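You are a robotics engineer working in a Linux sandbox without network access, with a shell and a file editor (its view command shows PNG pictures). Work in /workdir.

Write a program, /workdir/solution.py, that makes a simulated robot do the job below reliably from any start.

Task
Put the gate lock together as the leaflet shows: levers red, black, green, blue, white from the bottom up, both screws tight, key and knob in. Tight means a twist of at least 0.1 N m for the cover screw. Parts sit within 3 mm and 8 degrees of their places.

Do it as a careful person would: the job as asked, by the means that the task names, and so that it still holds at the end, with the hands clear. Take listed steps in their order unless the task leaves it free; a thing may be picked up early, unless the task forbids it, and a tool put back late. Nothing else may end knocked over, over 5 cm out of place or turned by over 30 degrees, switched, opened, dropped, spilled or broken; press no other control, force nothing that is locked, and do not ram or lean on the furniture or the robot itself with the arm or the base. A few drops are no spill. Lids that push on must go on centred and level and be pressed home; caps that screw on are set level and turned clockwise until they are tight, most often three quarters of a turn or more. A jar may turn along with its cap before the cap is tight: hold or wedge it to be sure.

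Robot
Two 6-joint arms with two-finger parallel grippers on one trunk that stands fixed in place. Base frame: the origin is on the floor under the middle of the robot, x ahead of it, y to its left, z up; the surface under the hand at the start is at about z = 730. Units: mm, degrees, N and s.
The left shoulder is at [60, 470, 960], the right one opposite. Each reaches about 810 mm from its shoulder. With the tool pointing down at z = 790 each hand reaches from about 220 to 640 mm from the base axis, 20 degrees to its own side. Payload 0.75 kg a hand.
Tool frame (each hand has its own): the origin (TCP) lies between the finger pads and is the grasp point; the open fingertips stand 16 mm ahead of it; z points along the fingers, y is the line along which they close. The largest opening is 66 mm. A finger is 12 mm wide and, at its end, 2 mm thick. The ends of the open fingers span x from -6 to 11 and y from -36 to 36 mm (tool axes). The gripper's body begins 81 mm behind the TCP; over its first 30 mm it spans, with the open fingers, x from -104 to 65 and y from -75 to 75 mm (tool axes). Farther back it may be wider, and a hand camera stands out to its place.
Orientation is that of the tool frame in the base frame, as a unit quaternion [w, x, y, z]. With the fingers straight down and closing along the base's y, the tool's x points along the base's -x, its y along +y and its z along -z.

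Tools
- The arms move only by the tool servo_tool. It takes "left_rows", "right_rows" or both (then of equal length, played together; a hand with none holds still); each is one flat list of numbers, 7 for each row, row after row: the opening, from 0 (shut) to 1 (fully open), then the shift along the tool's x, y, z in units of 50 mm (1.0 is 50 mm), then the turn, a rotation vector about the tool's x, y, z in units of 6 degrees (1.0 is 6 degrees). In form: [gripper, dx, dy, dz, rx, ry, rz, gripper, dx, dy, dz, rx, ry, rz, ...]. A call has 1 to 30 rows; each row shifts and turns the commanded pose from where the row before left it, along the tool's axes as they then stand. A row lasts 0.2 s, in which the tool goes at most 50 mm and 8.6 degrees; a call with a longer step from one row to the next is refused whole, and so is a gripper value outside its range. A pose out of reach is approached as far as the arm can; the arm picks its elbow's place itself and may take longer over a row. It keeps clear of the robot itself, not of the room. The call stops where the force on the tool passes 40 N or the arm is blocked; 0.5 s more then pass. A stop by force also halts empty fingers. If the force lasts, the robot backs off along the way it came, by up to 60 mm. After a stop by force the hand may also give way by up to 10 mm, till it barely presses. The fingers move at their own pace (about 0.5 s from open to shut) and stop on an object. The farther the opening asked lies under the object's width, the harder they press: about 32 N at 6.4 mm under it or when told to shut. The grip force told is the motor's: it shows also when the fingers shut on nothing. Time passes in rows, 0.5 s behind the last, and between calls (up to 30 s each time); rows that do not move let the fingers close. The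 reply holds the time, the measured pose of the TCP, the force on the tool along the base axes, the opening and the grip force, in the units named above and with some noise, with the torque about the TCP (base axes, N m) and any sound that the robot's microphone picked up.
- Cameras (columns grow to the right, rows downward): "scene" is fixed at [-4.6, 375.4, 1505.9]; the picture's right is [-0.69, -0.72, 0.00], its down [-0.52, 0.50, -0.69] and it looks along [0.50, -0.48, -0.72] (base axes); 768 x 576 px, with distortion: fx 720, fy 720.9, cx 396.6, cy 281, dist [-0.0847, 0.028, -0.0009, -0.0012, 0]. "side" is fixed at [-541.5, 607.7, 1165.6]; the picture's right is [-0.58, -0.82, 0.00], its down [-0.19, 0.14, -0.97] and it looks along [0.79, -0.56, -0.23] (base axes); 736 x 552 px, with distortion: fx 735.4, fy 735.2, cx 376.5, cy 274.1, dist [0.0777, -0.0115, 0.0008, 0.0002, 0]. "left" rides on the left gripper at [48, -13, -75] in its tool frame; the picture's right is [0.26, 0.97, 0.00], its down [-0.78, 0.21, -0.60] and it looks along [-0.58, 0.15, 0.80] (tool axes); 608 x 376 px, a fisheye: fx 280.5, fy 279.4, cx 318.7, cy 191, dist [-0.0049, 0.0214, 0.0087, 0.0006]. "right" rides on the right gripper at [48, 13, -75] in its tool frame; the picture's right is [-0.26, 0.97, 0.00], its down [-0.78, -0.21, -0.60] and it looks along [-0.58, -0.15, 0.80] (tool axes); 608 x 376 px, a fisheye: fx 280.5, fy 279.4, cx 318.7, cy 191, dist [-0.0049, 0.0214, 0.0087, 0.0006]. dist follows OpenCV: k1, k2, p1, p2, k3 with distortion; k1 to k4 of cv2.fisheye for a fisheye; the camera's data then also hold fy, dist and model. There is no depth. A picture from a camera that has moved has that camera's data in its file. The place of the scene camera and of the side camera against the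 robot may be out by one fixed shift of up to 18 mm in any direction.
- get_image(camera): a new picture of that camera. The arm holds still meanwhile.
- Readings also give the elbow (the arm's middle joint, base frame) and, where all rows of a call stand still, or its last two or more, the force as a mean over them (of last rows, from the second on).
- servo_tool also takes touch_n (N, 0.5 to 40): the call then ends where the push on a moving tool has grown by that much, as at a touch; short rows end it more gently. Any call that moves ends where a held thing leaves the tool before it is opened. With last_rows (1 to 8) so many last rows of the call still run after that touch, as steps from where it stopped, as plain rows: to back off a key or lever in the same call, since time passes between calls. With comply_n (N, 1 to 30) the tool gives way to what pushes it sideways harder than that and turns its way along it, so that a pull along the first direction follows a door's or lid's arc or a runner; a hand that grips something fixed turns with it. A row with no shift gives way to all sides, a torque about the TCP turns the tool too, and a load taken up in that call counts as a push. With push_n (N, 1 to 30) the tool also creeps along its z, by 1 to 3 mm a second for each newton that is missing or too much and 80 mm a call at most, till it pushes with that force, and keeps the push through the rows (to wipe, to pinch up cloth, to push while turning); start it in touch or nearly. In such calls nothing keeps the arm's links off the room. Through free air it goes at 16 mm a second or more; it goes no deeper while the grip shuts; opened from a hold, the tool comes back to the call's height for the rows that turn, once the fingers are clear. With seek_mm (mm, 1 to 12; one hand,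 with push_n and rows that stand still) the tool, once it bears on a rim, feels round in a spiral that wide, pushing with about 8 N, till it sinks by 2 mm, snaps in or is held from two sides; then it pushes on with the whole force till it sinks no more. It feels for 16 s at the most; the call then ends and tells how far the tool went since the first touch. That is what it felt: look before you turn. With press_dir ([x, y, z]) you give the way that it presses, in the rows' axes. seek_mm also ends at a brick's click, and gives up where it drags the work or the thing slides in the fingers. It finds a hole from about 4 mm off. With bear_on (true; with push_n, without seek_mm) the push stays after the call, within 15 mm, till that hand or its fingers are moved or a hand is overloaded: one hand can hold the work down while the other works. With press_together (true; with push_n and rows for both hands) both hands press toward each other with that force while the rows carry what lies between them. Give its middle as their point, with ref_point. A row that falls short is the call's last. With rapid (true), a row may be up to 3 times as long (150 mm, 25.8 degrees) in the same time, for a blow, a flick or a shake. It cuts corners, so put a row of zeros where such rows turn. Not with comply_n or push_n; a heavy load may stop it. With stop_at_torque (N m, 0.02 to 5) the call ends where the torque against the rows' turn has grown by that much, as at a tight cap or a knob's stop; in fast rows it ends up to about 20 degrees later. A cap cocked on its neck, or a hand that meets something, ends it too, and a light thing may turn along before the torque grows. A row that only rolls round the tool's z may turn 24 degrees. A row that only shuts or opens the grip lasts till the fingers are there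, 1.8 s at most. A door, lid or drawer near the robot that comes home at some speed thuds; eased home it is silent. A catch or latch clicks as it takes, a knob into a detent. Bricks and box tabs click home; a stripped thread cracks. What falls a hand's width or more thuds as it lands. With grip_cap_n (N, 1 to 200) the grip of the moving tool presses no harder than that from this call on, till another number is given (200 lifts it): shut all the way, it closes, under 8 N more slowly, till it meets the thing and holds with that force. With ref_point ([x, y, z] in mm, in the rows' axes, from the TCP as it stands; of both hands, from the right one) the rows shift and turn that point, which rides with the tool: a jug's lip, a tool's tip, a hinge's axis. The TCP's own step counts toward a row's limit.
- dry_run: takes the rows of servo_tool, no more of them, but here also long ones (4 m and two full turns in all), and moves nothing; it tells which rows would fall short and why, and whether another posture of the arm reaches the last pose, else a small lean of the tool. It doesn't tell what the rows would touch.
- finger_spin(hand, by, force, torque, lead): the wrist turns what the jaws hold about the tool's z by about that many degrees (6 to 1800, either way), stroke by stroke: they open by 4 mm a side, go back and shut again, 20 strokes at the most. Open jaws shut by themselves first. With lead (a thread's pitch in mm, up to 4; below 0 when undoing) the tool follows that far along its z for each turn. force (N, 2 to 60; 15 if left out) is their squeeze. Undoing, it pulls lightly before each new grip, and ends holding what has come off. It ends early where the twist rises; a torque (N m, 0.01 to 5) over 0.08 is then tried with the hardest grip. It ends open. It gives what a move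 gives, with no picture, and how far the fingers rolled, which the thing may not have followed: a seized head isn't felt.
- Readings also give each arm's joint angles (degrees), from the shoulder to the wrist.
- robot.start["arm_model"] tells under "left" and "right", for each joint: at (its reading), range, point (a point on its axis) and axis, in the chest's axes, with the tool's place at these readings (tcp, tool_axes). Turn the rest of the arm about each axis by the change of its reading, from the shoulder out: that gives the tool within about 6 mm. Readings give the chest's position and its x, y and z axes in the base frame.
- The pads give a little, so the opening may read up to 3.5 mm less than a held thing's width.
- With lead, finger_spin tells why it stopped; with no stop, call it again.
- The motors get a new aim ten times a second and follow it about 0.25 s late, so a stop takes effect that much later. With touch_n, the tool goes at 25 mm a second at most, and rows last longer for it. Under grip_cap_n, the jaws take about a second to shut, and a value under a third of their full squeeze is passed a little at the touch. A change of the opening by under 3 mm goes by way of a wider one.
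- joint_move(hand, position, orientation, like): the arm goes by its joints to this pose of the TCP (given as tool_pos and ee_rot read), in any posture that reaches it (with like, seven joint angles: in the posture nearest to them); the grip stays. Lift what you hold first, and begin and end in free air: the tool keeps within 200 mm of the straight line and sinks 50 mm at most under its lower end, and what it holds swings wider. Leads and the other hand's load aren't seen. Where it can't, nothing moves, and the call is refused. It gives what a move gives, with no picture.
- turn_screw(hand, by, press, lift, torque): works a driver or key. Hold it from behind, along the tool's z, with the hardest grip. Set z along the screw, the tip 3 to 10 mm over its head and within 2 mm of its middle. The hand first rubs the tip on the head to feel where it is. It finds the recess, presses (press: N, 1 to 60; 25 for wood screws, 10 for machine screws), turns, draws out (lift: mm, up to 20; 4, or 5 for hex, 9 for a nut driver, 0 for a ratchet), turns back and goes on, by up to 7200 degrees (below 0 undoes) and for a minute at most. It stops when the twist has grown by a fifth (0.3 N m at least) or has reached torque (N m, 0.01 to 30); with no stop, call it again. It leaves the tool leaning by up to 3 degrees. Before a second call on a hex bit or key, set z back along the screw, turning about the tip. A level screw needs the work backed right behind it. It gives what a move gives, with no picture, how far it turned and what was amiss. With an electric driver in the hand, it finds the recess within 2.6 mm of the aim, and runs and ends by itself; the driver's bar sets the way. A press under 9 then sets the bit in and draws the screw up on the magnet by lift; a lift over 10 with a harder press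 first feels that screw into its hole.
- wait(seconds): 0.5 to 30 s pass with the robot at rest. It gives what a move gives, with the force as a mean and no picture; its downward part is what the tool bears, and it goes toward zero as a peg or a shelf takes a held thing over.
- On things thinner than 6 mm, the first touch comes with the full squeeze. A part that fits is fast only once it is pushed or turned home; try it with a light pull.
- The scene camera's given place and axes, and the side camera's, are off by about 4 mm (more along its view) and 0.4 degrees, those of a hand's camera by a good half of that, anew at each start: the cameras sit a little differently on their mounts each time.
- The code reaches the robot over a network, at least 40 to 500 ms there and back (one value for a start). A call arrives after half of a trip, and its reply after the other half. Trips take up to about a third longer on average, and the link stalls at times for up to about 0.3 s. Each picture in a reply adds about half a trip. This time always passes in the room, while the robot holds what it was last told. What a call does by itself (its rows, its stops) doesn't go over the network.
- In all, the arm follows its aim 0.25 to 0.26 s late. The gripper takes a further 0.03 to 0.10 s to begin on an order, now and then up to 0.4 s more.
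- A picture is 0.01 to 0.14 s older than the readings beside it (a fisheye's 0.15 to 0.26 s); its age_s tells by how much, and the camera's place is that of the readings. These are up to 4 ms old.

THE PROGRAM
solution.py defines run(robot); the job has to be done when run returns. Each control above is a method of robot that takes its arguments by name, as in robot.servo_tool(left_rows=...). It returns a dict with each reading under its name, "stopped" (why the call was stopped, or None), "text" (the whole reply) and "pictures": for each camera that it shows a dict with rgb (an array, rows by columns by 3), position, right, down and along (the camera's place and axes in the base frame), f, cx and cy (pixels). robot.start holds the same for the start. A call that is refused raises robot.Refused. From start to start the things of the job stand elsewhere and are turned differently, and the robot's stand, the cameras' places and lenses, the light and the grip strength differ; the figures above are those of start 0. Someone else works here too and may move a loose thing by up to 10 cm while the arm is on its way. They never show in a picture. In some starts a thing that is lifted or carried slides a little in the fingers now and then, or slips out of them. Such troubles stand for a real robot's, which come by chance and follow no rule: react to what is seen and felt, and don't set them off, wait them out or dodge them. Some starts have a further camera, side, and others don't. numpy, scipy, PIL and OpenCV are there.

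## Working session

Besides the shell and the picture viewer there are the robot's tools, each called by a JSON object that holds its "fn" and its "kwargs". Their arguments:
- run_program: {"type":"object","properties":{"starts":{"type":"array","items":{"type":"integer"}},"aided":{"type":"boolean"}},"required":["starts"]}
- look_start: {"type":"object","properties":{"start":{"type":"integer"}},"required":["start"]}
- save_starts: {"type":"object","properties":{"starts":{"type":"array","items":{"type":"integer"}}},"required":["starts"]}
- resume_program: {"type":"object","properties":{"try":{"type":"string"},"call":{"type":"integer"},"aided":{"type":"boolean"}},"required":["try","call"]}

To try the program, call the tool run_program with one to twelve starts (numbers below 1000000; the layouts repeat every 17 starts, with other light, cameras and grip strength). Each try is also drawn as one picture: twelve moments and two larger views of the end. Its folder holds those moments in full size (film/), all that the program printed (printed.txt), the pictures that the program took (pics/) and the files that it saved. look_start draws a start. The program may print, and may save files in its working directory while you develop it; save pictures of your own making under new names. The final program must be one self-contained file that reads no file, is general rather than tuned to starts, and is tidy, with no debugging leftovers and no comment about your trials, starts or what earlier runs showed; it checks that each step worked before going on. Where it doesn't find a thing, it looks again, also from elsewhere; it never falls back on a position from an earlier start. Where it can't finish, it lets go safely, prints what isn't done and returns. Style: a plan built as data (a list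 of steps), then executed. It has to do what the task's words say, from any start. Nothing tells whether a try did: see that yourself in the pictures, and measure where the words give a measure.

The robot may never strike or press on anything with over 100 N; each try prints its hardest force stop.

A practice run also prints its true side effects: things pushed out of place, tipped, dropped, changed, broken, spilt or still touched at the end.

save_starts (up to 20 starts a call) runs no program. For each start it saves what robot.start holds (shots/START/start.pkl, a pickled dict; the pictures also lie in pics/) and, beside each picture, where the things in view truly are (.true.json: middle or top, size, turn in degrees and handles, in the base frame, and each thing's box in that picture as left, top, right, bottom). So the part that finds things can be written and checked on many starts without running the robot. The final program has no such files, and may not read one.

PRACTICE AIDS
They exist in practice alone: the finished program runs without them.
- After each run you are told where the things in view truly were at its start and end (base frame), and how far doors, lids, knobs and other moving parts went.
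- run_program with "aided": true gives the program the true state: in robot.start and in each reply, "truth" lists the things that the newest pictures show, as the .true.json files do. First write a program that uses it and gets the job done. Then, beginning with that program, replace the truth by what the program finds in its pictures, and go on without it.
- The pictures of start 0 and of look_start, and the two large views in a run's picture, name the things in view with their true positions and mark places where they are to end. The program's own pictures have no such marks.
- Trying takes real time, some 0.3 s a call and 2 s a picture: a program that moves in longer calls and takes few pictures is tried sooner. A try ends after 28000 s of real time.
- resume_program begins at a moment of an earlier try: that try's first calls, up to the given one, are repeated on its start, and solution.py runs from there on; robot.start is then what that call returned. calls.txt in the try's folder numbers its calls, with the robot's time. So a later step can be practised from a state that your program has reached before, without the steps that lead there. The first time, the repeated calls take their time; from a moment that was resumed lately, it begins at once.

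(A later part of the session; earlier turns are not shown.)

View /workdir/m1.png

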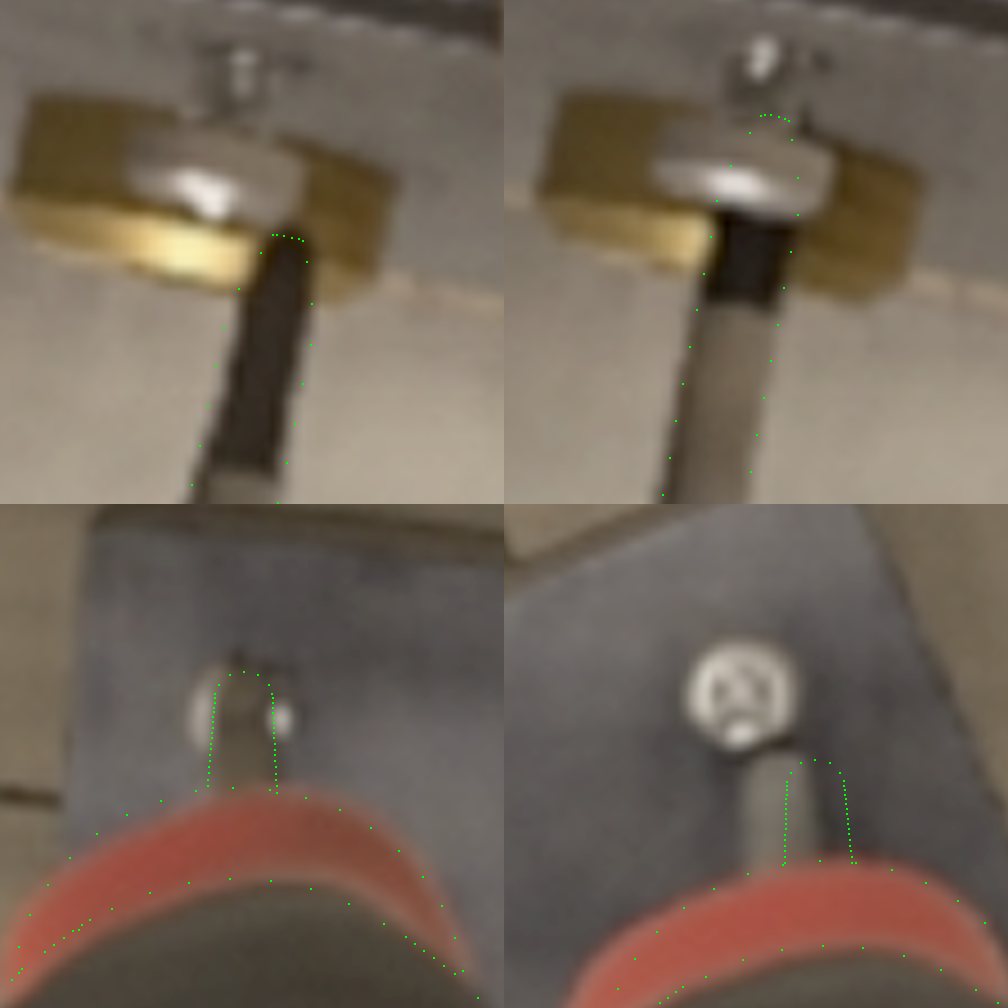

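```bash
cd /workdir; cat src/30_vision.py src/70_scene.py
```

```text
# ---------------------------------------------------------------- pictures and edge fitting

TRUST = 0.15    # the weight of a pixel's length of edge; it is low as the errors along an edge go together


def sample(image, pixels):
    pixels = pixels.astype(np.float32)
    return cv2.remap(image, pixels[..., 0], pixels[..., 1], cv2.INTER_LINEAR, borderMode=cv2.BORDER_REPLICATE)


class Picture:
    """A fisheye picture from a hand, with the arm's state when it was taken."""

    def __init__(self, arm, data):
        self.arm, self.q, self.width = arm, arm.q.copy(), arm.width
        self.data, self.rgb = data, data["rgb"]
        self.focal, self.centre = np.array([data["f"], data["fy"]]), np.array([data["cx"], data["cy"]])
        self.distortion = data["dist"]
        self.image = cv2.GaussianBlur(np.sqrt(self.rgb.astype(np.float32) + 6) * 16, (0, 0), 0.6)
        self.responses = self.materials = None
        self.update()

    def update(self):
        """Take over the arm's newest calibration."""
        self.tool = self.arm.true_pose(self.q)
        self.pose = self.tool @ self.arm.mount
        self.eye = self.pose[:3, 3]

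    def project(self, points):
        local = (points - self.eye) @ self.pose[:3, :3]
        radius = np.hypot(local[..., 0], local[..., 1]) + 1e-9
        theta = np.arctan2(radius, local[..., 2])
        t, (k1, k2, k3, k4) = theta * theta, self.distortion
        scale = theta * (1 + t * (k1 + t * (k2 + t * (k3 + t * k4)))) / radius
        return local[..., :2] * scale[..., None] * self.focal + self.centre

    def rays(self, pixels):
        flat = (pixels - self.centre) / self.focal
        radius = np.linalg.norm(flat, axis=-1) + 1e-9
        grid = np.linspace(0, 1.4, 60)
        theta = np.interp(radius, grid * np.polyval([*self.distortion[::-1], 1], grid * grid), grid)
        local = np.concatenate([flat * (np.sin(theta) / radius)[..., None], np.cos(theta)[..., None]], -1)
        return local @ self.pose[:3, :3].T

    def inside(self, pixels):
        height, width = self.rgb.shape[:2]
        u, v = pixels[..., 0], pixels[..., 1]
        return (u > 3) & (u < width - 4) & (v > 3) & (v < height - 4) & (np.hypot(u - width / 2, v - height / 2) < 295)

    def fingers(self):
        return finger_shadows(self.tool, self.width)

    def hidden(self, points, solids):
        """Which points lie behind one of the (shape, pose) pairs."""
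        covered = np.zeros(len(points), bool)
        for shape, pose in solids:
            eye, local = apply(inv(pose), self.eye), apply(inv(pose), points)
            rays, middle = unit(local - eye), shape.middle - eye
            near = ~covered & (np.linalg.norm(np.cross(rays, middle), axis=1) < shape.radius)
            if near.any():
                covered[near] = shape.hides(eye, local[near])
        return covered

    def outline(self, shape, pose, solids):
        """The visible edge points of a shape: in space, in the picture, their normals and their weights."""
        index = shape.seen_edges(apply(inv(pose), self.eye))
        index = index[(shape.lengths[index] > 0) & self.inside(self.project(apply(pose, shape.points[index])))]
        index = index[~self.hidden(apply(pose, shape.points[index]), solids)]
        points = apply(pose, shape.points[index])
        pixels = self.project(points)
        along = (self.project(points + 0.1 * shape.tangents[index] @ pose[:3, :3].T) - pixels) * 10
        weights = np.minimum(np.linalg.norm(along, axis=1) * shape.lengths[index], 4)
        return points, pixels, unit(along)[:, ::-1] * (1, -1), weights

    def gradients(self, points, pivot):
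        """How the points move in the picture with a twist about the pivot: n x 2 x 6."""
        pixels = self.project(points)
        moves = np.stack([(self.project(points + 0.01 * axis) - pixels) * 100 for axis in pivot[:3, :3].T], -1)
        return np.concatenate([moves, np.radians(np.cross(apply(inv(pivot), points)[:, None], moves))], -1)

    def nearest_edges(self, pixels, normals, reach):
        """For each point, how far along its normal the likeliest edge lies, and how clear it is."""
        steps = np.arange(-reach - 1.5, reach + 1.51, 0.5)
        lines = pixels[:, None] + normals[:, None] * steps[:, None]
        along = normals[:, None, ::-1] * (1, -1)
        profile = sum(sample(self.image, lines + k * along) for k in (-1, 0, 1)) / 3
        slope = np.linalg.norm(profile[:, 2:] - profile[:, :-2], axis=2) / math.sqrt(3)
        before, here, after, steps = slope[:, :-2], slope[:, 1:-1], slope[:, 2:], steps[2:-2]
        peak = (here >= after) & (here > before) & (here > 1.25)
        best = (peak * (here / (here + 5)) ** 2 * np.exp(-0.5 * (steps / (0.6 * reach)) ** 2)).argmax(1)
        at = np.arange(len(pixels)), best
        a, b, c = before[at], here[at], after[at]
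        return steps[best] + 0.5 * np.clip(0.5 * (a - c) / (a - 2 * b + c - 1e-6), -1, 1), peak[at] * b * b / (b * b + 6)

    def edge_response(self, level):
        """Edge strength (0 to 255) in twelve directions, spread widely (level 0) to not at all (level 2)."""
        if self.responses is None:
            gx, gy = (cv2.Sobel(self.image, cv2.CV_32F, *d, scale=1 / 8) for d in ((1, 0), (0, 1)))
            mean = np.full((1, 3), 1 / 3)
            cos, sin = cv2.transform(gx * gx - gy * gy, mean), cv2.transform(2 * gx * gy, mean)
            size = cv2.magnitude(cos, sin) + 1e-6
            maps = [(255 * np.maximum(cos * math.cos(a) + sin * math.sin(a), 0) ** 2 / (size * (size + 9))).astype(np.uint8)
                    for a in np.arange(12) * np.pi / 6]
            self.responses = [np.stack([cv2.GaussianBlur(cv2.dilate(m, np.ones((r + 1, r + 1))), (0, 0), 0.5 + r / 2)
                                        for m in maps]) for r in (4, 2, 0)]
        return self.responses[level]


@dataclass
class Fit:
    pose: np.ndarray
    length: float = 1.0             # of the model's visible edges, in pixels
    support: float = 0.0            # the part of that length which the pictures bear out
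    information: np.ndarray = None  # about the shape's own axes

    @property
    def score(self):
        return self.support / self.length


@dataclass
class Guess:
    """A shape at a pose that may be off by sigma (mm, degrees) in the pivot's axes."""
    shape: Shape
    pose: np.ndarray
    pivot: np.ndarray
    sigma: tuple
    solids: list = field(default_factory=list)
    behind_fingers: bool = True

    def moved(self, x):
        return self.pivot @ twist(x) @ inv(self.pivot) @ self.pose

    def outline(self, picture, x):
        solids = self.solids + (picture.fingers() if self.behind_fingers else [])
        return picture.outline(self.shape, self.moved(x), solids)

    def refine(self, pictures, x=np.zeros(6), reaches=(4, 3, 2, 2)):
        """Pull the model's edges onto the nearest ones in the pictures."""
        prior = np.diag(1 / np.array(self.sigma, float) ** 2)
        for reach in reaches:
            rows = []
            for picture in pictures:
                points, pixels, normals, lengths = self.outline(picture, x)
                if len(points) >= 8:
                    pivot = frame(self.pivot[:3, :3], apply(self.pivot, x[:3]))
                    slopes = np.einsum("nk,nkj->nj", normals, picture.gradients(points, pivot))
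                    rows.append((slopes, lengths, *picture.nearest_edges(pixels, normals, reach)))
            if not rows:
                return Fit(self.pose)
            slopes, lengths, offsets, clarity = map(np.concatenate, zip(*rows))
            step = np.zeros(6)
            for width in (0.7, 0.45, 0.3):
                misfit = (offsets - slopes @ step) / (width * reach)
                weights = TRUST * clarity * lengths * (2 / reach / (1 + misfit**2)) ** 2
                information = slopes.T @ (slopes * weights[:, None])
                step = np.linalg.solve(information + prior, slopes.T @ (weights * offsets) - prior @ x)
            x = np.r_[x[:3] + step[:3], untwist(twist(step) @ twist(x))[3:]]
        support = clarity * lengths @ np.exp(-0.5 * ((offsets - slopes @ step) / 0.6) ** 2)
        carry = adjoint(inv(pivot) @ self.moved(x))
        return Fit(self.moved(x), lengths.sum(), support, carry.T @ information @ carry)

    def search(self, pictures, tries=2000, keep=3):
        """Try many poses around the guess against the edge maps, and refine the best few."""
        random, sigma = np.random.default_rng(0), np.array(self.sigma, float)
        views, metric = [], np.zeros((6, 6))
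        for picture in pictures:
            points, pixels, normals, lengths = self.outline(picture, np.zeros(6))
            if len(points) >= 8:
                some = random.permutation(len(points))[:max(60, 160 // len(pictures))]
                moves, normals = picture.gradients(points[some], self.pivot), normals[some]
                direction = np.round(np.arctan2(normals[:, 1], normals[:, 0]) * 12 / np.pi).astype(int) % 12
                views.append((picture, pixels[some] + 0.5, moves, direction, lengths[some] * len(points) / len(some)))
                slopes = np.einsum("nk,nkj->nj", normals, moves)
                metric += slopes.T @ slopes / len(some)
        if not views:
            return Fit(self.pose)
        metric /= len(views)

        def rate(xs, level):
            total = 0
            for picture, pixels, moves, direction, lengths in views:
                response = picture.edge_response(level)
                u, v = (np.clip(pixels[:, k] + xs @ moves[:, k].T, 0, response.shape[2 - k] - 1).astype(int)
                        for k in (0, 1))
                total = total + response[direction, v, u] @ lengths / 255
            return total / sum(view[4].sum() for view in views) - 0.004 * ((xs / sigma) ** 2).sum(1)

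        xs = random.normal(size=(tries, 6)) * sigma
        xs[0] = 0
        xs = xs[np.argsort(-rate(xs, 0))[:40]]
        for level, spread in ((0, 3), (0, 2), (1, 1.5), (1, 1), (2, 0.6)):
            scatter = np.linalg.cholesky(np.linalg.inv(metric * 3 / spread**2 + np.diag(2 / sigma**2)))
            near = xs[:, None] + random.normal(size=(len(xs), 40, 6)) @ scatter.T
            near[:, 0] = xs
            rates = rate(near.reshape(-1, 6), level).reshape(len(xs), -1)
            xs = near[np.arange(len(xs)), rates.argmax(1)][np.argsort(-rates.max(1))]
        distinct = []
        for x in xs:
            if all((x - other) @ metric @ (x - other) > 2 for other in distinct):
                distinct.append(x)
        return max((self.refine(pictures, x) for x in distinct[:keep]), key=lambda fit: fit.score)

    def search_twice(self, picture, wider, margin=0.03):
        """The fit near the guess, unless a wider search finds a clearly better one; few edges tell less."""
        near = self.search([picture])
        far = replace(self, sigma=np.hypot(self.sigma, wider)).search([picture])
        better = far.score > near.score + margin + 16 / (far.support + 1) and far.support > near.support
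        return far if better else near


# ---------------------------------------------------------------- the scene

FOUND = 0.3     # the least share of its edges that must show for a thing to count as found from afar
SEEN = 0.42     # the same from close by
SURE = 0.65     # the same where it isn't quite where it was expected


class Scene:
    """Where everything is, as far as the pictures have shown."""

    def __init__(self, arms):
        self.arms = arms
        self.calibration = Calibration(arms)
        self.things = {thing.name: thing for thing in lock_parts()}
        self.clutter = None

    def solids(self, *but):
        return [(thing.shape, thing.pose) for thing in self.things.values()
                if thing.pose is not None and thing not in but]

    def obstacles(self, *but):
        """The robot's trunk, the clutter, and all but some things and what they carry."""
        left_out = [other for other in self.things.values() for thing in but if thing and thing.carries(other)]
        return self.solids(*left_out) + [(shape, frame()) for shape in (TRUNK, self.clutter) if shape]

    @staticmethod
    def clearance(points, solids, least):
        """The distance of the points from the solids, where it is less than the least so far."""
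        for shape, pose in solids:
            local = apply(inv(pose), points)
            near = local[np.linalg.norm(local - shape.middle, axis=1) < shape.radius + max(least, 0) + 12]
            if len(near):
                least = min(least, shape.distance(near).min())
        return least

    def guess(self, thing, picture, slack):
        """A thing may be off by slack about its middle, and by what the calibration leaves open."""
        pose = thing.pose if thing.landmark is None else level(thing.pose, thing.landmark.pose[2, 3])
        pivot = frame(pose[:3, :3] if pose[2, 2] > 0.9 else None, apply(pose, thing.shape.middle))
        sigma = np.hypot(self.calibration.doubt(picture, pivot), slack)
        return Guess(thing.shape, pose, pivot, sigma, self.solids(thing))

    def best_views(self, thing, pictures):
        """The pictures that show a fair part of a thing, each with the length of its edges."""
        solids = self.solids(thing)
        views = [(picture.outline(thing.shape, thing.pose, solids + picture.fingers())[3].sum(), picture)
                 for picture in pictures]
        most = max(length for length, _ in views)
        return sorted((view for view in views if view[0] > 0.2 * most), key=lambda view: -view[0])

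    def candidates(self, thing, pictures, wanted):
        """Distinct poses worth a closer look: in its stand, and where the colours agree and there is room."""
        top, chosen = TABLE + thing.shape.corners[:, 2].max(), []
        solids = [(shape, pose) for shape, pose in self.solids() if pose[2, 3] < top]
        for agreement, pose in TopView(pictures, self.solids()).proposals(thing):
            if len(chosen) == 10 or chosen and agreement < 0.75 * chosen[0][0]:
                break
            near = [other for _, other in chosen if thing.distance(pose, other) < thing.shape.radius]
            if (len(near) < 4 and not any(thing.alike(pose, other) for other in near) and wanted(pose)
                    and not thing.ruled_out(pose) and self.clearance(apply(pose, thing.shape.corners), solids, 0) > -4):
                chosen.append((agreement, pose))
        if thing.stand and thing.stand.pose is not None:
            chosen += [(1, thing.stand.pose @ turn("z", degrees) @ KEY_IN_BLOCK) for degrees in thing.stand.turns]
        return chosen

    def find(self, thing, pictures, wanted=lambda pose: True):
        """Look for a lost thing, and take the candidate that its colours and edges bear out best."""
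        slack = np.hypot((2.5, 2.5, 0.3, 0.3, 0.3, yaw_step(thing.shape) / 3), thing.wobble)
        tried = []
        for agreement, pose in self.candidates(thing, pictures, wanted):
            thing.put(pose)
            views = self.best_views(thing, pictures)[:3]
            support = sum(self.guess(thing, picture, slack).search([picture], keep=2).support for _, picture in views)
            tried.append((support / (40 + sum(length for length, _ in views)), agreement, pose))
        score, _, pose = max(tried, key=lambda entry: entry[0] * entry[1], default=(0, 0, None))
        thing.put(pose if score > FOUND else None)
        if score > FOUND:
            self.settle(thing, pictures, slack)
            if thing.home is None or thing.distance(thing.home, thing.pose) > 50:
                thing.home = thing.pose
        return score > FOUND

    def find_all(self, pictures):
        """The large things go first, to calibrate the arms; then everything is looked for in the sharper views."""
        for least in (60, 0):
            for thing in self.things.values():
                thing.lose()
            for thing in self.things.values():
                if thing.shape.radius > least:
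                    self.find(thing, pictures, lambda pose: abs(pose[2, 3] - TABLE - thing.rests[0][2, 3]) < 1)
        self.clutter = Clutter(pictures, self.solids())

    def settle(self, thing, pictures, slack):
        """Fit a found thing in all pictures; a large one that lies level also calibrates the arms."""
        views, rest = [picture for _, picture in self.best_views(thing, pictures)], thing.pose
        steady = rest[2, 2] > 0.9 and not np.any(thing.wobble)
        if not steady or thing.shape.radius < 30:
            thing.put(self.guess(thing, views[0], slack).search(views[:5]).pose)
            thing.landmark = Landmark(level(thing.pose, rest[2, 3])) if steady else None
            return
        thing.landmark = Landmark(rest)
        for picture in views:
            fit = self.guess(thing, picture, slack).search([picture])
            if fit.score > 0.5 and fit.support > 100:
                self.calibration.add(picture, thing.landmark, fit)
                self.calibration.solve(1)
                thing.put(thing.landmark.pose)
                for other in pictures:
                    other.update()
        for other in self.things.values():
            if other.landmark is not None and other.holder is None:
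                other.put(other.landmark.pose)

    def see(self, thing, picture, slack=(2, 2, 0.6, 0.3, 0.3, 2), support=40):
        """Take a resting thing's pose from a picture, and improve the calibration with it."""
        fit = self.guess(thing, picture, slack).search_twice(picture, (6, 6, 0, 0, 0, 5))
        jumped = thing.distance(fit.pose, thing.pose) > 6
        if fit.score < thing.plainness * (SURE if jumped else SEEN) or fit.support < support:
            return False
        seen = inv(picture.tool) @ fit.pose
        if thing.landmark is not None and fit.score > SEEN + 0.08:
            if thing.distance(fit.pose, thing.landmark.pose) > 3:
                thing.landmark = Landmark(level(fit.pose, thing.landmark.pose[2, 3]))
            self.calibration.add(picture, thing.landmark, fit)
            self.calibration.solve(1)
            picture.update()
        thing.put(picture.tool @ seen, thing.holder)
        return True

    def see_held(self, thing, picture):
        """Find how a part lies between the fingers; it may have slid or swung."""
        arm = picture.arm
        sway = np.repeat([1, np.clip(40 / thing.shape.radius, 1, 2.5)], 3)
        fit = Guess(thing.shape, picture.tool @ arm.as_gripped, picture.tool @ FINGERTIP, sway * (1, 0.4, 1, 1, 2, 1),
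                    self.solids(thing)).search_twice(picture, (4, 0.3, 4, 2, 10, 2))
        if fit.score < thing.plainness * SEEN:
            return False
        if np.abs(untwist(inv(picture.tool @ arm.as_gripped) @ fit.pose)).max() > 3:
            arm.as_gripped = inv(picture.tool) @ fit.pose
        thing.put(fit.pose, arm)
        return True

    def see_offered(self, thing, picture):
        """Find a thing that the other hand holds."""
        giver, pivot = thing.holder, thing.pose @ shift(*thing.centre)
        fit = Guess(thing.shape, thing.pose, pivot, (2.5, 2.5, 2.5, 0.3, 1.5, 1.5), finger_shadows(giver.pose, giver.width)
                    ).search_twice(picture, (7, 7, 7, 0, 3, 3))
        if fit.score < thing.plainness * SEEN:
            return False
        thing.put(fit.pose, giver)
        return True

    def see_seated(self, thing, picture, seat):
        """Find how a part lies on its holder, which has just been fitted in this picture."""
        pose = thing.holder.pose @ seat
        fit = Guess(thing.shape, pose, pose @ shift(*thing.shape.middle), (2.5, 1, 0.3, 0.3, 0.3, 2),
                    self.solids(thing)).search_twice(picture, (3, 3, 4, 5, 5, 6), 0.12)
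        if fit.score < thing.plainness * SEEN or fit.support < 25:
            return False
        thing.put(fit.pose, thing.holder)
        if thing.nearly_round:
            self.see_turn(thing, picture)
        return True

    def see_turn(self, thing, picture, within=180):
        """Find how a nearly round part is turned about its own axis."""
        within = min(within, 180 // len(thing.turns))
        poses = [thing.pose @ turn("z", degrees) for degrees in sorted(range(-within, within, 9), key=abs)]
        fits = [Guess(thing.shape.square_parts, pose, pose @ shift(*thing.centre), (0.3, 0.3, 0.3, 0.7, 0.7, 6),
                      self.solids(thing)).refine([picture], reaches=(3, 2, 2)) for pose in poses]
        fits[0].support += 2
        thing.put(max(fits, key=lambda fit: fit.support - 0.2 * fit.length).pose, thing.holder)
        if thing.holder is picture.arm:
            picture.arm.as_gripped = thing.local
```

```bash
cd /workdir; cat src/75_routes.py; sed -n 1,159p src/10_geometry.py
```

```text
# ---------------------------------------------------------------- choosing hands, grasps and ways

HOVER = 40          # how far above its grasp a hand looks at a part
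RELEASE = 5         # how much wider than the part the fingers open inside the case
MEETING = shift(380, 0, 940)    # where one hand gives a thing to the other
BACK_OFF = 80       # from how far the other hand comes for it


class Setback(Exception):
    """A step didn't work this time."""


@dataclass
class Move:
    """One hand takes a part by a grasp and brings it to a pose."""
    arm: Arm
    grasp: Grasp
    start: np.ndarray
    goal: np.ndarray
    cost: float
    final: bool


class Planner:
    def __init__(self, scene):
        self.scene = scene

    def pose_cost(self, arm, tool, grasp, payload, solids):
        """How awkward a hand's pose is; infinite where it is out of reach or has no room."""
        if np.linalg.norm(wrist_reach(arm.hand, tool)) > UPPER_ARM + FOREARM + 10:
            return math.inf
        qs = np.array([arm.joints(raised(tool, by)) for by in (0, HOVER)])
        margin = min((qs - JOINT_LOW).min(), (JOINT_HIGH - qs).min()) + grasp.leeway
        if margin < 1.5:
            return math.inf
        points = apply(raised(tool, 1.5), hand_points(grasp.width + RELEASE))
        if points[:, 2].min() < TABLE - grasp.leeway:
            return math.inf
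        room = grasp.leeway + self.scene.clearance(points, solids, 10)
        overload = max(0, arm.load(tool, payload) + 0.04 - LIFTING_LIMIT)
        return math.inf if room < 0.3 else 8 / margin + 2 / room + (qs[0, 5] / 150) ** 2 + 30 * overload

    def holds(self, thing, pose, choices=None, without=None):
        """For each hand and grasp that can hold a part at a pose: the cost, and the best of its equal poses."""
        solids, found = self.scene.obstacles(thing, without), {}
        poses = [pose @ turn("z", degrees) for degrees in thing.turns]
        for arm, grasp in choices or itertools.product(self.scene.arms, thing.grasps):
            payload = thing.payload(inv(grasp.pose))
            costs = [self.pose_cost(arm, pose @ grasp.pose, grasp, payload, solids) for pose in poses]
            if min(costs) < math.inf:
                found[arm, grasp] = min(costs) + grasp.cost / 2, poses[int(np.argmin(costs))]
        return dict(sorted(found.items(), key=lambda item: item[1][0]))

    def first_holds(self, thing):
        """How a part can be taken where it is; if it is in a hand already, that hold alone."""
        if isinstance(thing.holder, Arm):
            return {(thing.holder, Grasp(inv(thing.local), thing.holder.held_width, leeway=2.5)): (0, thing.pose)}
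        return self.holds(thing, thing.pose)

    @staticmethod
    def join(starts, goals, final=False):
        moves = [Move(*key, start, goals[key][1], cost + goals[key][0], final)
                 for key, (cost, start) in starts.items() if key in goals]
        return min(moves, key=lambda move: move.cost, default=None)

    def room(self, thing):
        """A map of how much bare table there is around each place, for a part."""
        return gaps(~self.scene.clutter.bare | footprints(self.scene.solids(thing)))

    def free_spots(self, thing):
        """Level poses of a part on the bare table, roomy ones between the arms first."""
        room, spots = self.room(thing), []
        outline = thing.shape.points[::len(thing.shape.points) // 80 + 1]
        for x, y, yaw in itertools.product(range(270, 580, 25), range(-600, 351, 25),
                                           range(0, 360 // len(thing.turns), 45)):
            pose = shift(x, y, TABLE) @ turn("z", yaw) @ shift(*-thing.shape.middle[:2])
            gap = min(45, look_up(room, apply(pose, outline)).min())
            if gap > 16:
                spots.append((math.hypot(x - 360, 1.5 * y) - 4 * gap, pose))
        return [pose for _, pose in sorted(spots, key=lambda spot: spot[0])]

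    def next_move(self, thing, goal):
        """The move to the goal, or to a spot from which the part can be taken up in a better way."""
        starts = self.first_holds(thing)
        best = starts and self.join(starts, self.holds(thing, goal, list(starts)), True)
        if not starts or best and best.cost < 8:
            return best or None
        goals = self.holds(thing, goal)
        spots = self.free_spots(thing) if goals else []
        if best:
            return self.by_way_of(thing, spots[:60], starts, goals, 5, best.cost - 4) or best
        return self.by_way_of(thing, spots, starts, goals, 5) or self.by_way_of(thing, spots, starts, goals, None)

    def by_way_of(self, thing, spots, starts, goals, choices, least=math.inf):
        """The move to the spot from which the part is best taken on, with so many of the best holds at each end."""
        best, chances = None, 60
        for spot in spots:
            first = self.join(starts, self.holds(thing, spot, list(starts)[:choices]))
            second = first and self.join(self.holds(thing, spot, list(goals)[:choices]), goals)
            if second and first.cost + second.cost < least:
                best, least = first, first.cost + second.cost
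            chances -= best is not None
            if not chances:
                break
        return best

    def move_aside(self, thing, away_from=None):
        """The move of a part to a free spot."""
        starts = self.first_holds(thing)
        spots = [spot for spot in (self.free_spots(thing) if starts else [])
                 if away_from is None or thing.distance(spot, away_from) > thing.shape.radius + 60]
        moves = (self.join(starts, self.holds(thing, spot, list(starts))) for spot in spots)
        return min(itertools.islice(filter(None, moves), 8), key=lambda move: move.cost, default=None)

    def blocker(self, thing):
        """A loose part without which the hands could get at this one."""
        loose = [other for other in self.scene.things.values()
                 if other is not thing and other.mass and other.holder is None and other.pose is not None
                 and other.shape is not DRIVER]
        for other in sorted(loose, key=lambda other: other.distance(other.pose, thing.pose))[:4]:
            if self.holds(thing, thing.pose, without=other):
                return other
        return None

    def slide(self, thing, cost, limit):
        """The cheapest shift of a thing over the table that runs into nothing and keeps it near its home."""
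        points, solids = apply(thing.pose, thing.shape.points[::5]), self.scene.obstacles(thing)
        least, steps = self.scene.clearance(points, solids, 6) - 0.5, [np.zeros(3)]
        for x, y in circle(0, 0, 1, 24):
            for step in np.outer(np.arange(4, 100, 4), (x, y, 0)):
                if self.scene.clearance(points + step, solids, 6) < least:
                    break
                if thing.distance(shift(*step) @ thing.pose, thing.home) < limit:
                    steps.append(step)
        return min(steps, key=lambda step: cost(step) + 0.1 * np.linalg.norm(step))

    def viewpoints(self, arm, point):
        """Poses from which a hand's camera looks down on a place from three sides."""
        for yaw in bearing(arm.hand, point) + np.array([-40, 40, 0]):
            poses = [shift(*point[:2], TABLE) @ turn("z", yaw) @ turn("y", lean) @ DOWN @ shift(25, 0, -210)
                     for lean in (15, 0, -15, -30, -40)]
            yield from [pose for pose in poses if joint_margin(arm.hand, pose) > 5 and pose[0, 3] < 560][:1]

    def driver_arm(self):
        """The arm that is best placed to raise the screwdriver and to work on the case."""
        case, driver = self.scene.things["case"], self.scene.things["screwdriver"]
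        return min(self.scene.arms, key=lambda arm: reach(arm.hand, case.pose[:3, 3])
                   + reach(arm.hand, apply(driver.home, DRIVER_TIP)))

    @staticmethod
    def over_screw(arm, head, roll):
        """Axes at a screw's head for the screwdriver in a hand, as upright as the arm's reach allows."""
        for lean in range(13):
            pose = shift(*head) @ turn("z", bearing(arm.hand, head)) @ turn("y", -lean) @ DOWN @ turn("z", roll)
            if arm.joints(raised(pose @ shift(z=-170), 14))[2] > 27:
                return pose
        raise Setback("the screw is out of reach")

    def meeting(self, thing, taker, choices):
        """The pose above the table at which a held thing is best handed over, and the taker's grasp."""
        giver, options = thing.holder, []
        side, own = np.sign(SHOULDERS[giver.hand][1]), apply(inv(thing.local), hand_points(giver.width + 20))
        for grasp in choices:
            other = apply(grasp.pose, hand_points(grasp.width + 20))
            gap = np.linalg.norm(own[:, None] - other, axis=2).min()
            for lean, roll in itertools.product((30, 45, 60), range(0, 360, 30)) if gap > 15 else ():
                pose = MEETING @ turn("x", -side * lean) @ DOWN @ turn("z", roll) @ thing.local
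                margin = min(joint_margin(arm.hand, pose @ hold @ shift(z=-back))
                             for arm, hold in ((giver, inv(thing.local)), (taker, grasp.pose)) for back in (0, BACK_OFF))
                across = side * (pose @ grasp.pose)[1, 2]
                options.append((min(margin, 30) + min(gap, 40) + 40 * across - grasp.cost, pose, grasp))
        return max(options, key=lambda option: option[0])[1:]

    @staticmethod
    def swing(tool, tip):
        """Poses that turn a hand upright over the origin, where the tip of the screwdriver in it stays."""
        length, start = np.linalg.norm(tip - PADS), math.degrees(math.atan2(*(tip - PADS)[::2]))
        lean = untwist(inv(tool) @ upright(tool))[3:]
        return [frame(tool[:3, :3]) @ twist(np.r_[0, 0, 0, k * lean])
                @ shift(*-PADS - apply(turn("y", (1 - k) * start), (0, tip[1], length)))
                for k in np.linspace(0, 1, 2 + int(abs(start) / 7))]

    def route(self, arm, goal):
        """Joint angles that lead up, across and down to the goal, clear of everything."""
        points = hand_points(arm.width)[::3]
        if arm.held is not None:
            points = np.r_[points, apply(arm.held.local, arm.held.shape.points[::12])]
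        solids, ends = self.scene.obstacles(arm.held), (arm.pose, goal)
        lows = [apply(pose, points)[:, 2].min() for pose in ends]
        for height in range(50, 200, 15):
            tops = [raised(pose, max(0, TABLE + height - low)) for pose, low in zip(ends, lows)]
            across = np.linspace(*(arm.joints(pose) for pose in tops), 14)
            swept = np.concatenate([apply(arm.true_pose(q), points) for q in across])
            if self.scene.clearance(swept, solids, 15) > 14 and swept[:, 2].min() > TABLE + 25:
                break
        up, down = ([arm.joints(raised(pose, by)) for by in np.arange(0, top[2, 3] - pose[2, 3], 30)]
                    for pose, top in zip(ends, tops))
        return up[1:] + [across[0], across[-1]] + down[::-1]

    def peek(self, arm, pose, base):
        """A pose beside the given one, no heavier to hold, from which the base shows past the part in the hand."""
        def showing(tool):
            camera, points = tool @ arm.mount, apply(base.pose, base.shape.points[::4])
            x, y, z = apply(inv(camera), points).T
            seen = (np.abs(x) < 1.4 * z) & (np.abs(y) < 0.75 * z)
            for shape, place in [(arm.held.shape, tool @ arm.held.local), *finger_shadows(tool, arm.width)]:
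                seen &= ~shape.hides(apply(inv(place), camera[:3, 3]), apply(inv(place), points))
            return seen.sum()

        heaviest = max(LIFTING_LIMIT, arm.load(pose, arm.lag.payload) - 0.03)
        poses = [shift(x, y) @ pose for x, y in circle(0, 0, 110, 16)]
        return max((pose for pose in poses if joint_margin(arm.hand, pose) > 3
                    and arm.load(pose, arm.lag.payload) < heaviest), key=showing)
"""Put the gate lock together with two arms, guided by the hand cameras.

Every thing is a small solid model that is found by its colours and then fitted to the edges in a
picture. The same fits calibrate the arms. Poses are 4x4 matrices, in mm and degrees.
"""
import functools
import itertools
import math
import time
from dataclasses import dataclass, field, replace

import cv2
import numpy as np
from scipy.spatial.transform import Rotation

TABLE = 730.0


# ---------------------------------------------------------------- geometry

def frame(rotation=None, position=(0, 0, 0)):
    pose = np.eye(4)
    pose[:3, 3] = position
    if rotation is not None:
        pose[:3, :3] = rotation
    return pose


def shift(x=0, y=0, z=0):
    return frame(None, (x, y, z))


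def turn(axis, degrees):
    i, j = {"x": (1, 2), "y": (2, 0), "z": (0, 1)}[axis]
    c, s = math.cos(math.radians(degrees)), math.sin(math.radians(degrees))
    pose = np.eye(4)
    pose[i, i], pose[i, j], pose[j, i], pose[j, j] = c, -s, s, c
    return pose


def inv(pose):
    return frame(pose[:3, :3].T, -pose[:3, :3].T @ pose[:3, 3])


def apply(pose, points):
    return np.asarray(points, float) @ pose[:3, :3].T + pose[:3, 3]


def twist(x):
    """The pose for a shift and a rotation vector."""
    return frame(cv2.Rodrigues(np.radians(x[3:]))[0], x[:3])


def untwist(pose):
    return np.r_[pose[:3, 3], np.degrees(Rotation.from_matrix(pose[:3, :3]).as_rotvec())]


def adjoint(pose):
    """Carries small twists from the pose's own axes into those that it is given in."""
    rotation = pose[:3, :3]
    matrix = np.zeros((6, 6))
    matrix[:3, :3] = matrix[3:, 3:] = rotation
    matrix[:3, 3:] = np.radians(np.cross(pose[:3, 3], rotation.T).T)
    return matrix


def unit(vectors):
    return vectors / (np.linalg.norm(vectors, axis=-1, keepdims=True) + 1e-12)


def angle(a, b):
    return math.degrees(math.acos(np.clip(a @ b, -1, 1)))


def heading(pose):
    return math.degrees(math.atan2(pose[1, 0], pose[0, 0]))


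def level(pose, height):
    return shift(*pose[:2, 3], height) @ turn("z", heading(pose))


def upright(tool):
    """The same pose of a hand, pointing straight down."""
    return level(tool @ inv(DOWN), tool[2, 3]) @ DOWN


def raised(pose, by):
    return shift(z=by) @ pose


def swung(pose, point, degrees):
    """Turned about the upright axis through a point."""
    return shift(*point) @ turn("z", degrees) @ shift(*-point) @ pose


def rescale(value, low, high):
    """0 at low, 1 at high, clipped."""
    return np.clip((value - low) / (high - low), 0, 1)


UP = np.array([0.0, 0.0, 1.0])
DOWN = turn("y", 180)


# ---------------------------------------------------------------- kinematics

SHOULDERS = {"left": (60, 470, 960), "right": (60, -470, 960)}
UPPER_ARM, FOREARM, HAND, ELBOW_OFFSET = 305.9, 300.0, 199.8, 11.3
JOINT_LOW = np.array([-170, -100, 24, -115, 10, -170])
JOINT_HIGH = np.array([170, 70, 140, 115, 121, 170])
JOINT_AXES = (2, 1, 1, 2, 1, 2)
JOINT_SIGNS = {"left": (-1, 1, 1, -1, 1, -1), "right": (1, 1, 1, 1, 1, 1)}


def joint_frames(hand, q):
    """The frames of the six joints, then that of the tool."""
    links = (turn("z", q[0]), turn("y", q[1] + ELBOW_OFFSET),
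             shift(z=UPPER_ARM) @ turn("y", q[2] - ELBOW_OFFSET), turn("z", q[3]),
             shift(z=FOREARM) @ turn("y", q[4]), turn("z", q[5]), shift(z=HAND))
    return list(itertools.accumulate(links, np.matmul, initial=shift(*SHOULDERS[hand])))[1:]


def forward(hand, q):
    return joint_frames(hand, q)[-1]


def wrist_reach(hand, pose):
    """The wrist's place as seen from the shoulder."""
    return pose[:3, 3] - HAND * pose[:3, 2] - SHOULDERS[hand]


def bearing(hand, point):
    x, y, _ = point - SHOULDERS[hand]
    return math.degrees(math.atan2(y, x))


def reach(hand, point):
    return np.linalg.norm((point - SHOULDERS[hand])[:2])


def inverse(hand, pose):
    """Joint angles, elbow up; the arm is stretched toward a pose that lies too far."""
    wrist = wrist_reach(hand, pose)
    d = np.clip(np.linalg.norm(wrist), 50, UPPER_ARM + FOREARM - 1.7)
    base = math.degrees(math.atan2(wrist[1], wrist[0]))
    lean = angle(unit(wrist), UP)
    upper = lean - math.degrees(math.acos((UPPER_ARM**2 + d * d - FOREARM**2) / (2 * UPPER_ARM * d)))
    lower = lean + math.degrees(math.acos((FOREARM**2 + d * d - UPPER_ARM**2) / (2 * FOREARM * d)))
    m = (turn("z", base) @ turn("y", lower))[:3, :3].T @ pose[:3, :3]
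    return np.array([base, upper - ELBOW_OFFSET, lower - upper + ELBOW_OFFSET,
                     math.degrees(math.atan2(m[1, 2], m[0, 2])), angle(m[:, 2], UP),
                     math.degrees(math.atan2(m[2, 1], -m[2, 0]))])


def joint_margin(hand, pose):
    """How many degrees the nearest joint limit is off; below zero where the pose is out of reach."""
    q = inverse(hand, pose)
    return min(np.min(q - JOINT_LOW), np.min(JOINT_HIGH - q))
```

```bash
cd /workdir; cat src/20_shapes.py | sed -n 1,138p; cat dev/ed.py; grep -n "turn_screw" -A12 dev/src_bak3/50_arm.py | head -40; grep -rn "turn_screw" runs/04*/dbg.txt runs/05*/dbg.txt | cut -c1-700 | head
```

```text
# ---------------------------------------------------------------- solid models

def circle(x, y, radius, sides):
    a = np.arange(sides) * 2 * np.pi / sides
    radius *= 1 + (np.pi / sides) ** 2 / 3
    return np.c_[x + radius * np.cos(a), y + radius * np.sin(a)]


def prism(outline, z0, z1):
    return np.array([np.c_[outline, np.full(len(outline), z)] for z in (z0, z1)], float)


def box(x0, x1, y0, y1, z0, z1):
    return prism([(x0, y0), (x1, y0), (x1, y1), (x0, y1)], z0, z1)


def lathe(profile, x=0, y=0, sides=16):
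    return np.array([np.c_[circle(x, y, r, sides), np.full(sides, z)] for r, z in profile])


def rod(x, y, radius, z0, z1, sides=16):
    return lathe([(radius, z0), (radius, z1)], x, y, sides)


def area_normal(ring):
    return np.cross(ring - ring[0], np.roll(ring, -1, 0) - ring[0]).sum(0)


MARKS = ("line", "red", "black", "green", "blue", "white")


class Shape:
    """Pieces, each a stack of rings and a kind: a material, "hole", "pit" or one of the flat MARKS."""

    def __init__(self, pieces, step=2.0):
        self.pieces, self.step = pieces, step
        lines, faces = [], []
        for rings, kind in pieces:
            if area_normal(rings[0]) @ (rings[-1] - rings[0]).mean(0) < 0:
                rings = rings[:, ::-1]
            lines += [(*line, rings.shape[1] == 4) for line in self._lines(rings, kind)]
            faces += self._faces(rings, kind)
        self.triangles, self.normals, self.signs = map(np.array, zip(*faces))
        start, end, first, second, marked, square = map(np.array, zip(*lines))
        lengths = np.linalg.norm(end - start, axis=1)
        counts = np.maximum(1, np.round(lengths / step)).astype(int)
        line = np.repeat(np.arange(len(counts)), counts)
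        along = np.concatenate([(np.arange(n) + 0.5) / n for n in counts])
        self.points = start[line] + (end - start)[line] * along[:, None]
        self.tangents = unit(end - start)[line]
        self.lengths = (lengths / counts)[line]
        self.sides, self.square = (first[line], second[line]), square[line]
        self.sharp = (((first * second).sum(1) < 0.8) | marked)[line]
        solids = [rings for rings, kind in pieces if kind not in ("hole", "pit", *MARKS)]
        self.corners = np.concatenate([rings.reshape(-1, 3) for rings in solids])
        self.middle = (self.corners.min(0) + self.corners.max(0)) / 2
        self.radius = np.linalg.norm(self.corners - self.middle, axis=1).max()
        self.blocks = np.array([self._block(rings) for rings in solids])

    def square_parts(self):
        """The same shape, with only the edges of its square pieces counting."""
        shape = Shape(self.pieces, self.step)
        shape.lengths = shape.lengths * shape.square
        return shape

    @staticmethod
    def _normals(rings, kind):
        """Outward normals of the bottom cap, the side faces and the top cap."""
        following = np.roll(rings, -1, 1)
        sides = unit(np.cross(following[1:] - rings[:-1], rings[1:] - following[:-1]))
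        top, bottom = unit(area_normal(rings[-1])), -unit(area_normal(rings[0]))
        return top if kind == "pit" else bottom, -sides if kind in ("hole", "pit") else sides, top

    def _lines(self, rings, kind):
        bottom, sides, top = self._normals(rings, kind)
        levels, n = rings.shape[:2]
        if kind in MARKS:
            return [(rings[-1, j - 1], rings[-1, j], top, top, True) for j in range(n)]
        normals = np.concatenate([np.tile(bottom, (1, n, 1)), sides, np.tile(top, (1, n, 1))])
        return ([(rings[i, j], rings[i, (j + 1) % n], normals[i, j], normals[i + 1, j], False)
                 for i in range(levels) for j in range(n)]
                + [(rings[i, j], rings[i + 1, j], sides[i, j - 1], sides[i, j], False)
                   for i in range(levels - 1) for j in range(n)])

    def _faces(self, rings, kind):
        """Triangles with a sign: the caps of holes and pits cancel the faces that they lie in."""
        if kind in MARKS:
            return []
        bottom, sides, top = self._normals(rings, kind)
        levels, n = rings.shape[:2]
        faces = []
        for i, j in itertools.product(range(levels - 1), range(n)):
            a, b, c, d = rings[i, j], rings[i, (j + 1) % n], rings[i + 1, (j + 1) % n], rings[i + 1, j]
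            faces += [((a, b, c), sides[i, j], 1), ((a, c, d), sides[i, j], 1)]
        for ring, normal, cut in ((rings[0], bottom, kind == "hole"), (rings[-1], top, kind in ("hole", "pit"))):
            areas = np.cross(ring[1:-1] - ring[0], ring[2:] - ring[0]) @ top
            faces += [((ring[0], ring[j], ring[j + 1]), normal, np.sign(area) * (-1 if cut else 1))
                      for j, area in enumerate(areas, 1) if abs(area) > 1e-6]
        return faces

    @staticmethod
    def _block(rings):
        """The room that a piece takes as seen from above: middle, half size, radius of its corners, and top."""
        low, high = rings.min((0, 1)), rings.max((0, 1))
        half = (high - low)[:2] / 2
        round_piece = abs(half[0] - half[1]) < 0.01 and rings.shape[1] > 8
        return np.r_[low[:2] + half, half, half[0] * round_piece, high[2]]

    def hits(self, eye, points):
        """Which faces, of those that are turned to the eye, lie between it and each point."""
        facing = np.flatnonzero(((eye - self.triangles[:, 0]) * self.normals).sum(1) > 0)
        corners = self.triangles[facing] - eye
        planes = np.cross(corners, np.roll(corners, -1, 1))
        volume = (planes[:, 0] * corners[:, 2]).sum(1)
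        planes = (planes * np.sign(volume)[:, None, None]).astype(np.float32)
        rays = (points - eye - 0.7 * unit(points - eye) + (3e-4, 6e-4, 1e-4)).astype(np.float32)
        a, b, c = (rays @ planes[:, k].T for k in range(3))
        return facing, (a > 0) & (b > 0) & (c > 0) & (a + b + c > np.abs(volume).astype(np.float32))

    def hides(self, eye, points):
        facing, crossed = self.hits(eye, points)
        return crossed @ self.signs[facing].astype(np.float32) > 0.5

    def seen_edges(self, eye):
        view = unit(eye - self.points)
        a, b = ((view * normals).sum(1) for normals in self.sides)
        index = np.flatnonzero(np.where(self.sharp, (a > 0.03) | (b > 0.03), a * b < 0))
        return index[~self.hides(eye, self.points[index] + 0.15 * (self.sides[0] + self.sides[1])[index])]

    def distance(self, points):
        """Rough distance of each point from the solid and the room under it, below zero inside."""
        rounding, dz = self.blocks[:, 4], points[:, 2:] - self.blocks[:, 5]
        dx, dy = (np.abs(points[:, [k]] - self.blocks[:, k]) - self.blocks[:, k + 2] + rounding for k in (0, 1))
        flat = np.hypot(np.maximum(dx, 0), np.maximum(dy, 0)) + np.minimum(np.maximum(dx, dy), 0) - rounding
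        return (np.hypot(np.maximum(flat, 0), np.maximum(dz, 0)) + np.minimum(np.maximum(flat, dz), 0)).min(1)
def sub(f,a,b,n=1):
    f='/workdir/'+f; s=open(f).read(); assert a in s,(f,a); open(f,'w').write(s.replace(a,b) if n==0 else s.replace(a,b,n))
def between(f,a,b,new):
    f='/workdir/'+f; s=open(f).read(); i=s.index(a); j=s.index(b,i) if b else len(s); open(f,'w').write(s[:i]+new+s[j:])
232:    def turn_screw(self, **options):
233:        self.read(self.robot.turn_screw(hand=self.hand, **options))
234-        self.guess_aim()
235-        return self.reply["text"]
236-
237-
238-class Glide:
239-    """A way straight down for a point of the tool. A slight tilt fades out on it, so that no joint comes to stick."""
240-    BRISK = np.array([0.2, 0.3, 0.7, 0.5, 0.7])     # the least turns that the joints follow well
241-    RATE, TOP = 0.18, 22                            # degrees of tilt for each mm of height, up to this height
242-
243-    def __init__(self, arm, goal, pivot=FINGERTIP):
244-        self.arm, self.pivot = arm, pivot[:3, 3]
245-
runs/051_start69/dbg.txt:54:  !! turn_screw 173 the bit has found no recess ['turned: 48.0', 'stopped: the bit has found no recess']
runs/053_start69/dbg.txt:108:  !! turn_screw 207 the bit has found no recess ['turned: 121.0', 'stopped: the bit has found no recess']
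runs/053_start69/dbg.txt:176:  !! turn_screw 247 the bit has left its recess ['turned: 18.0', 'stopped: the bit has left its recess']
```

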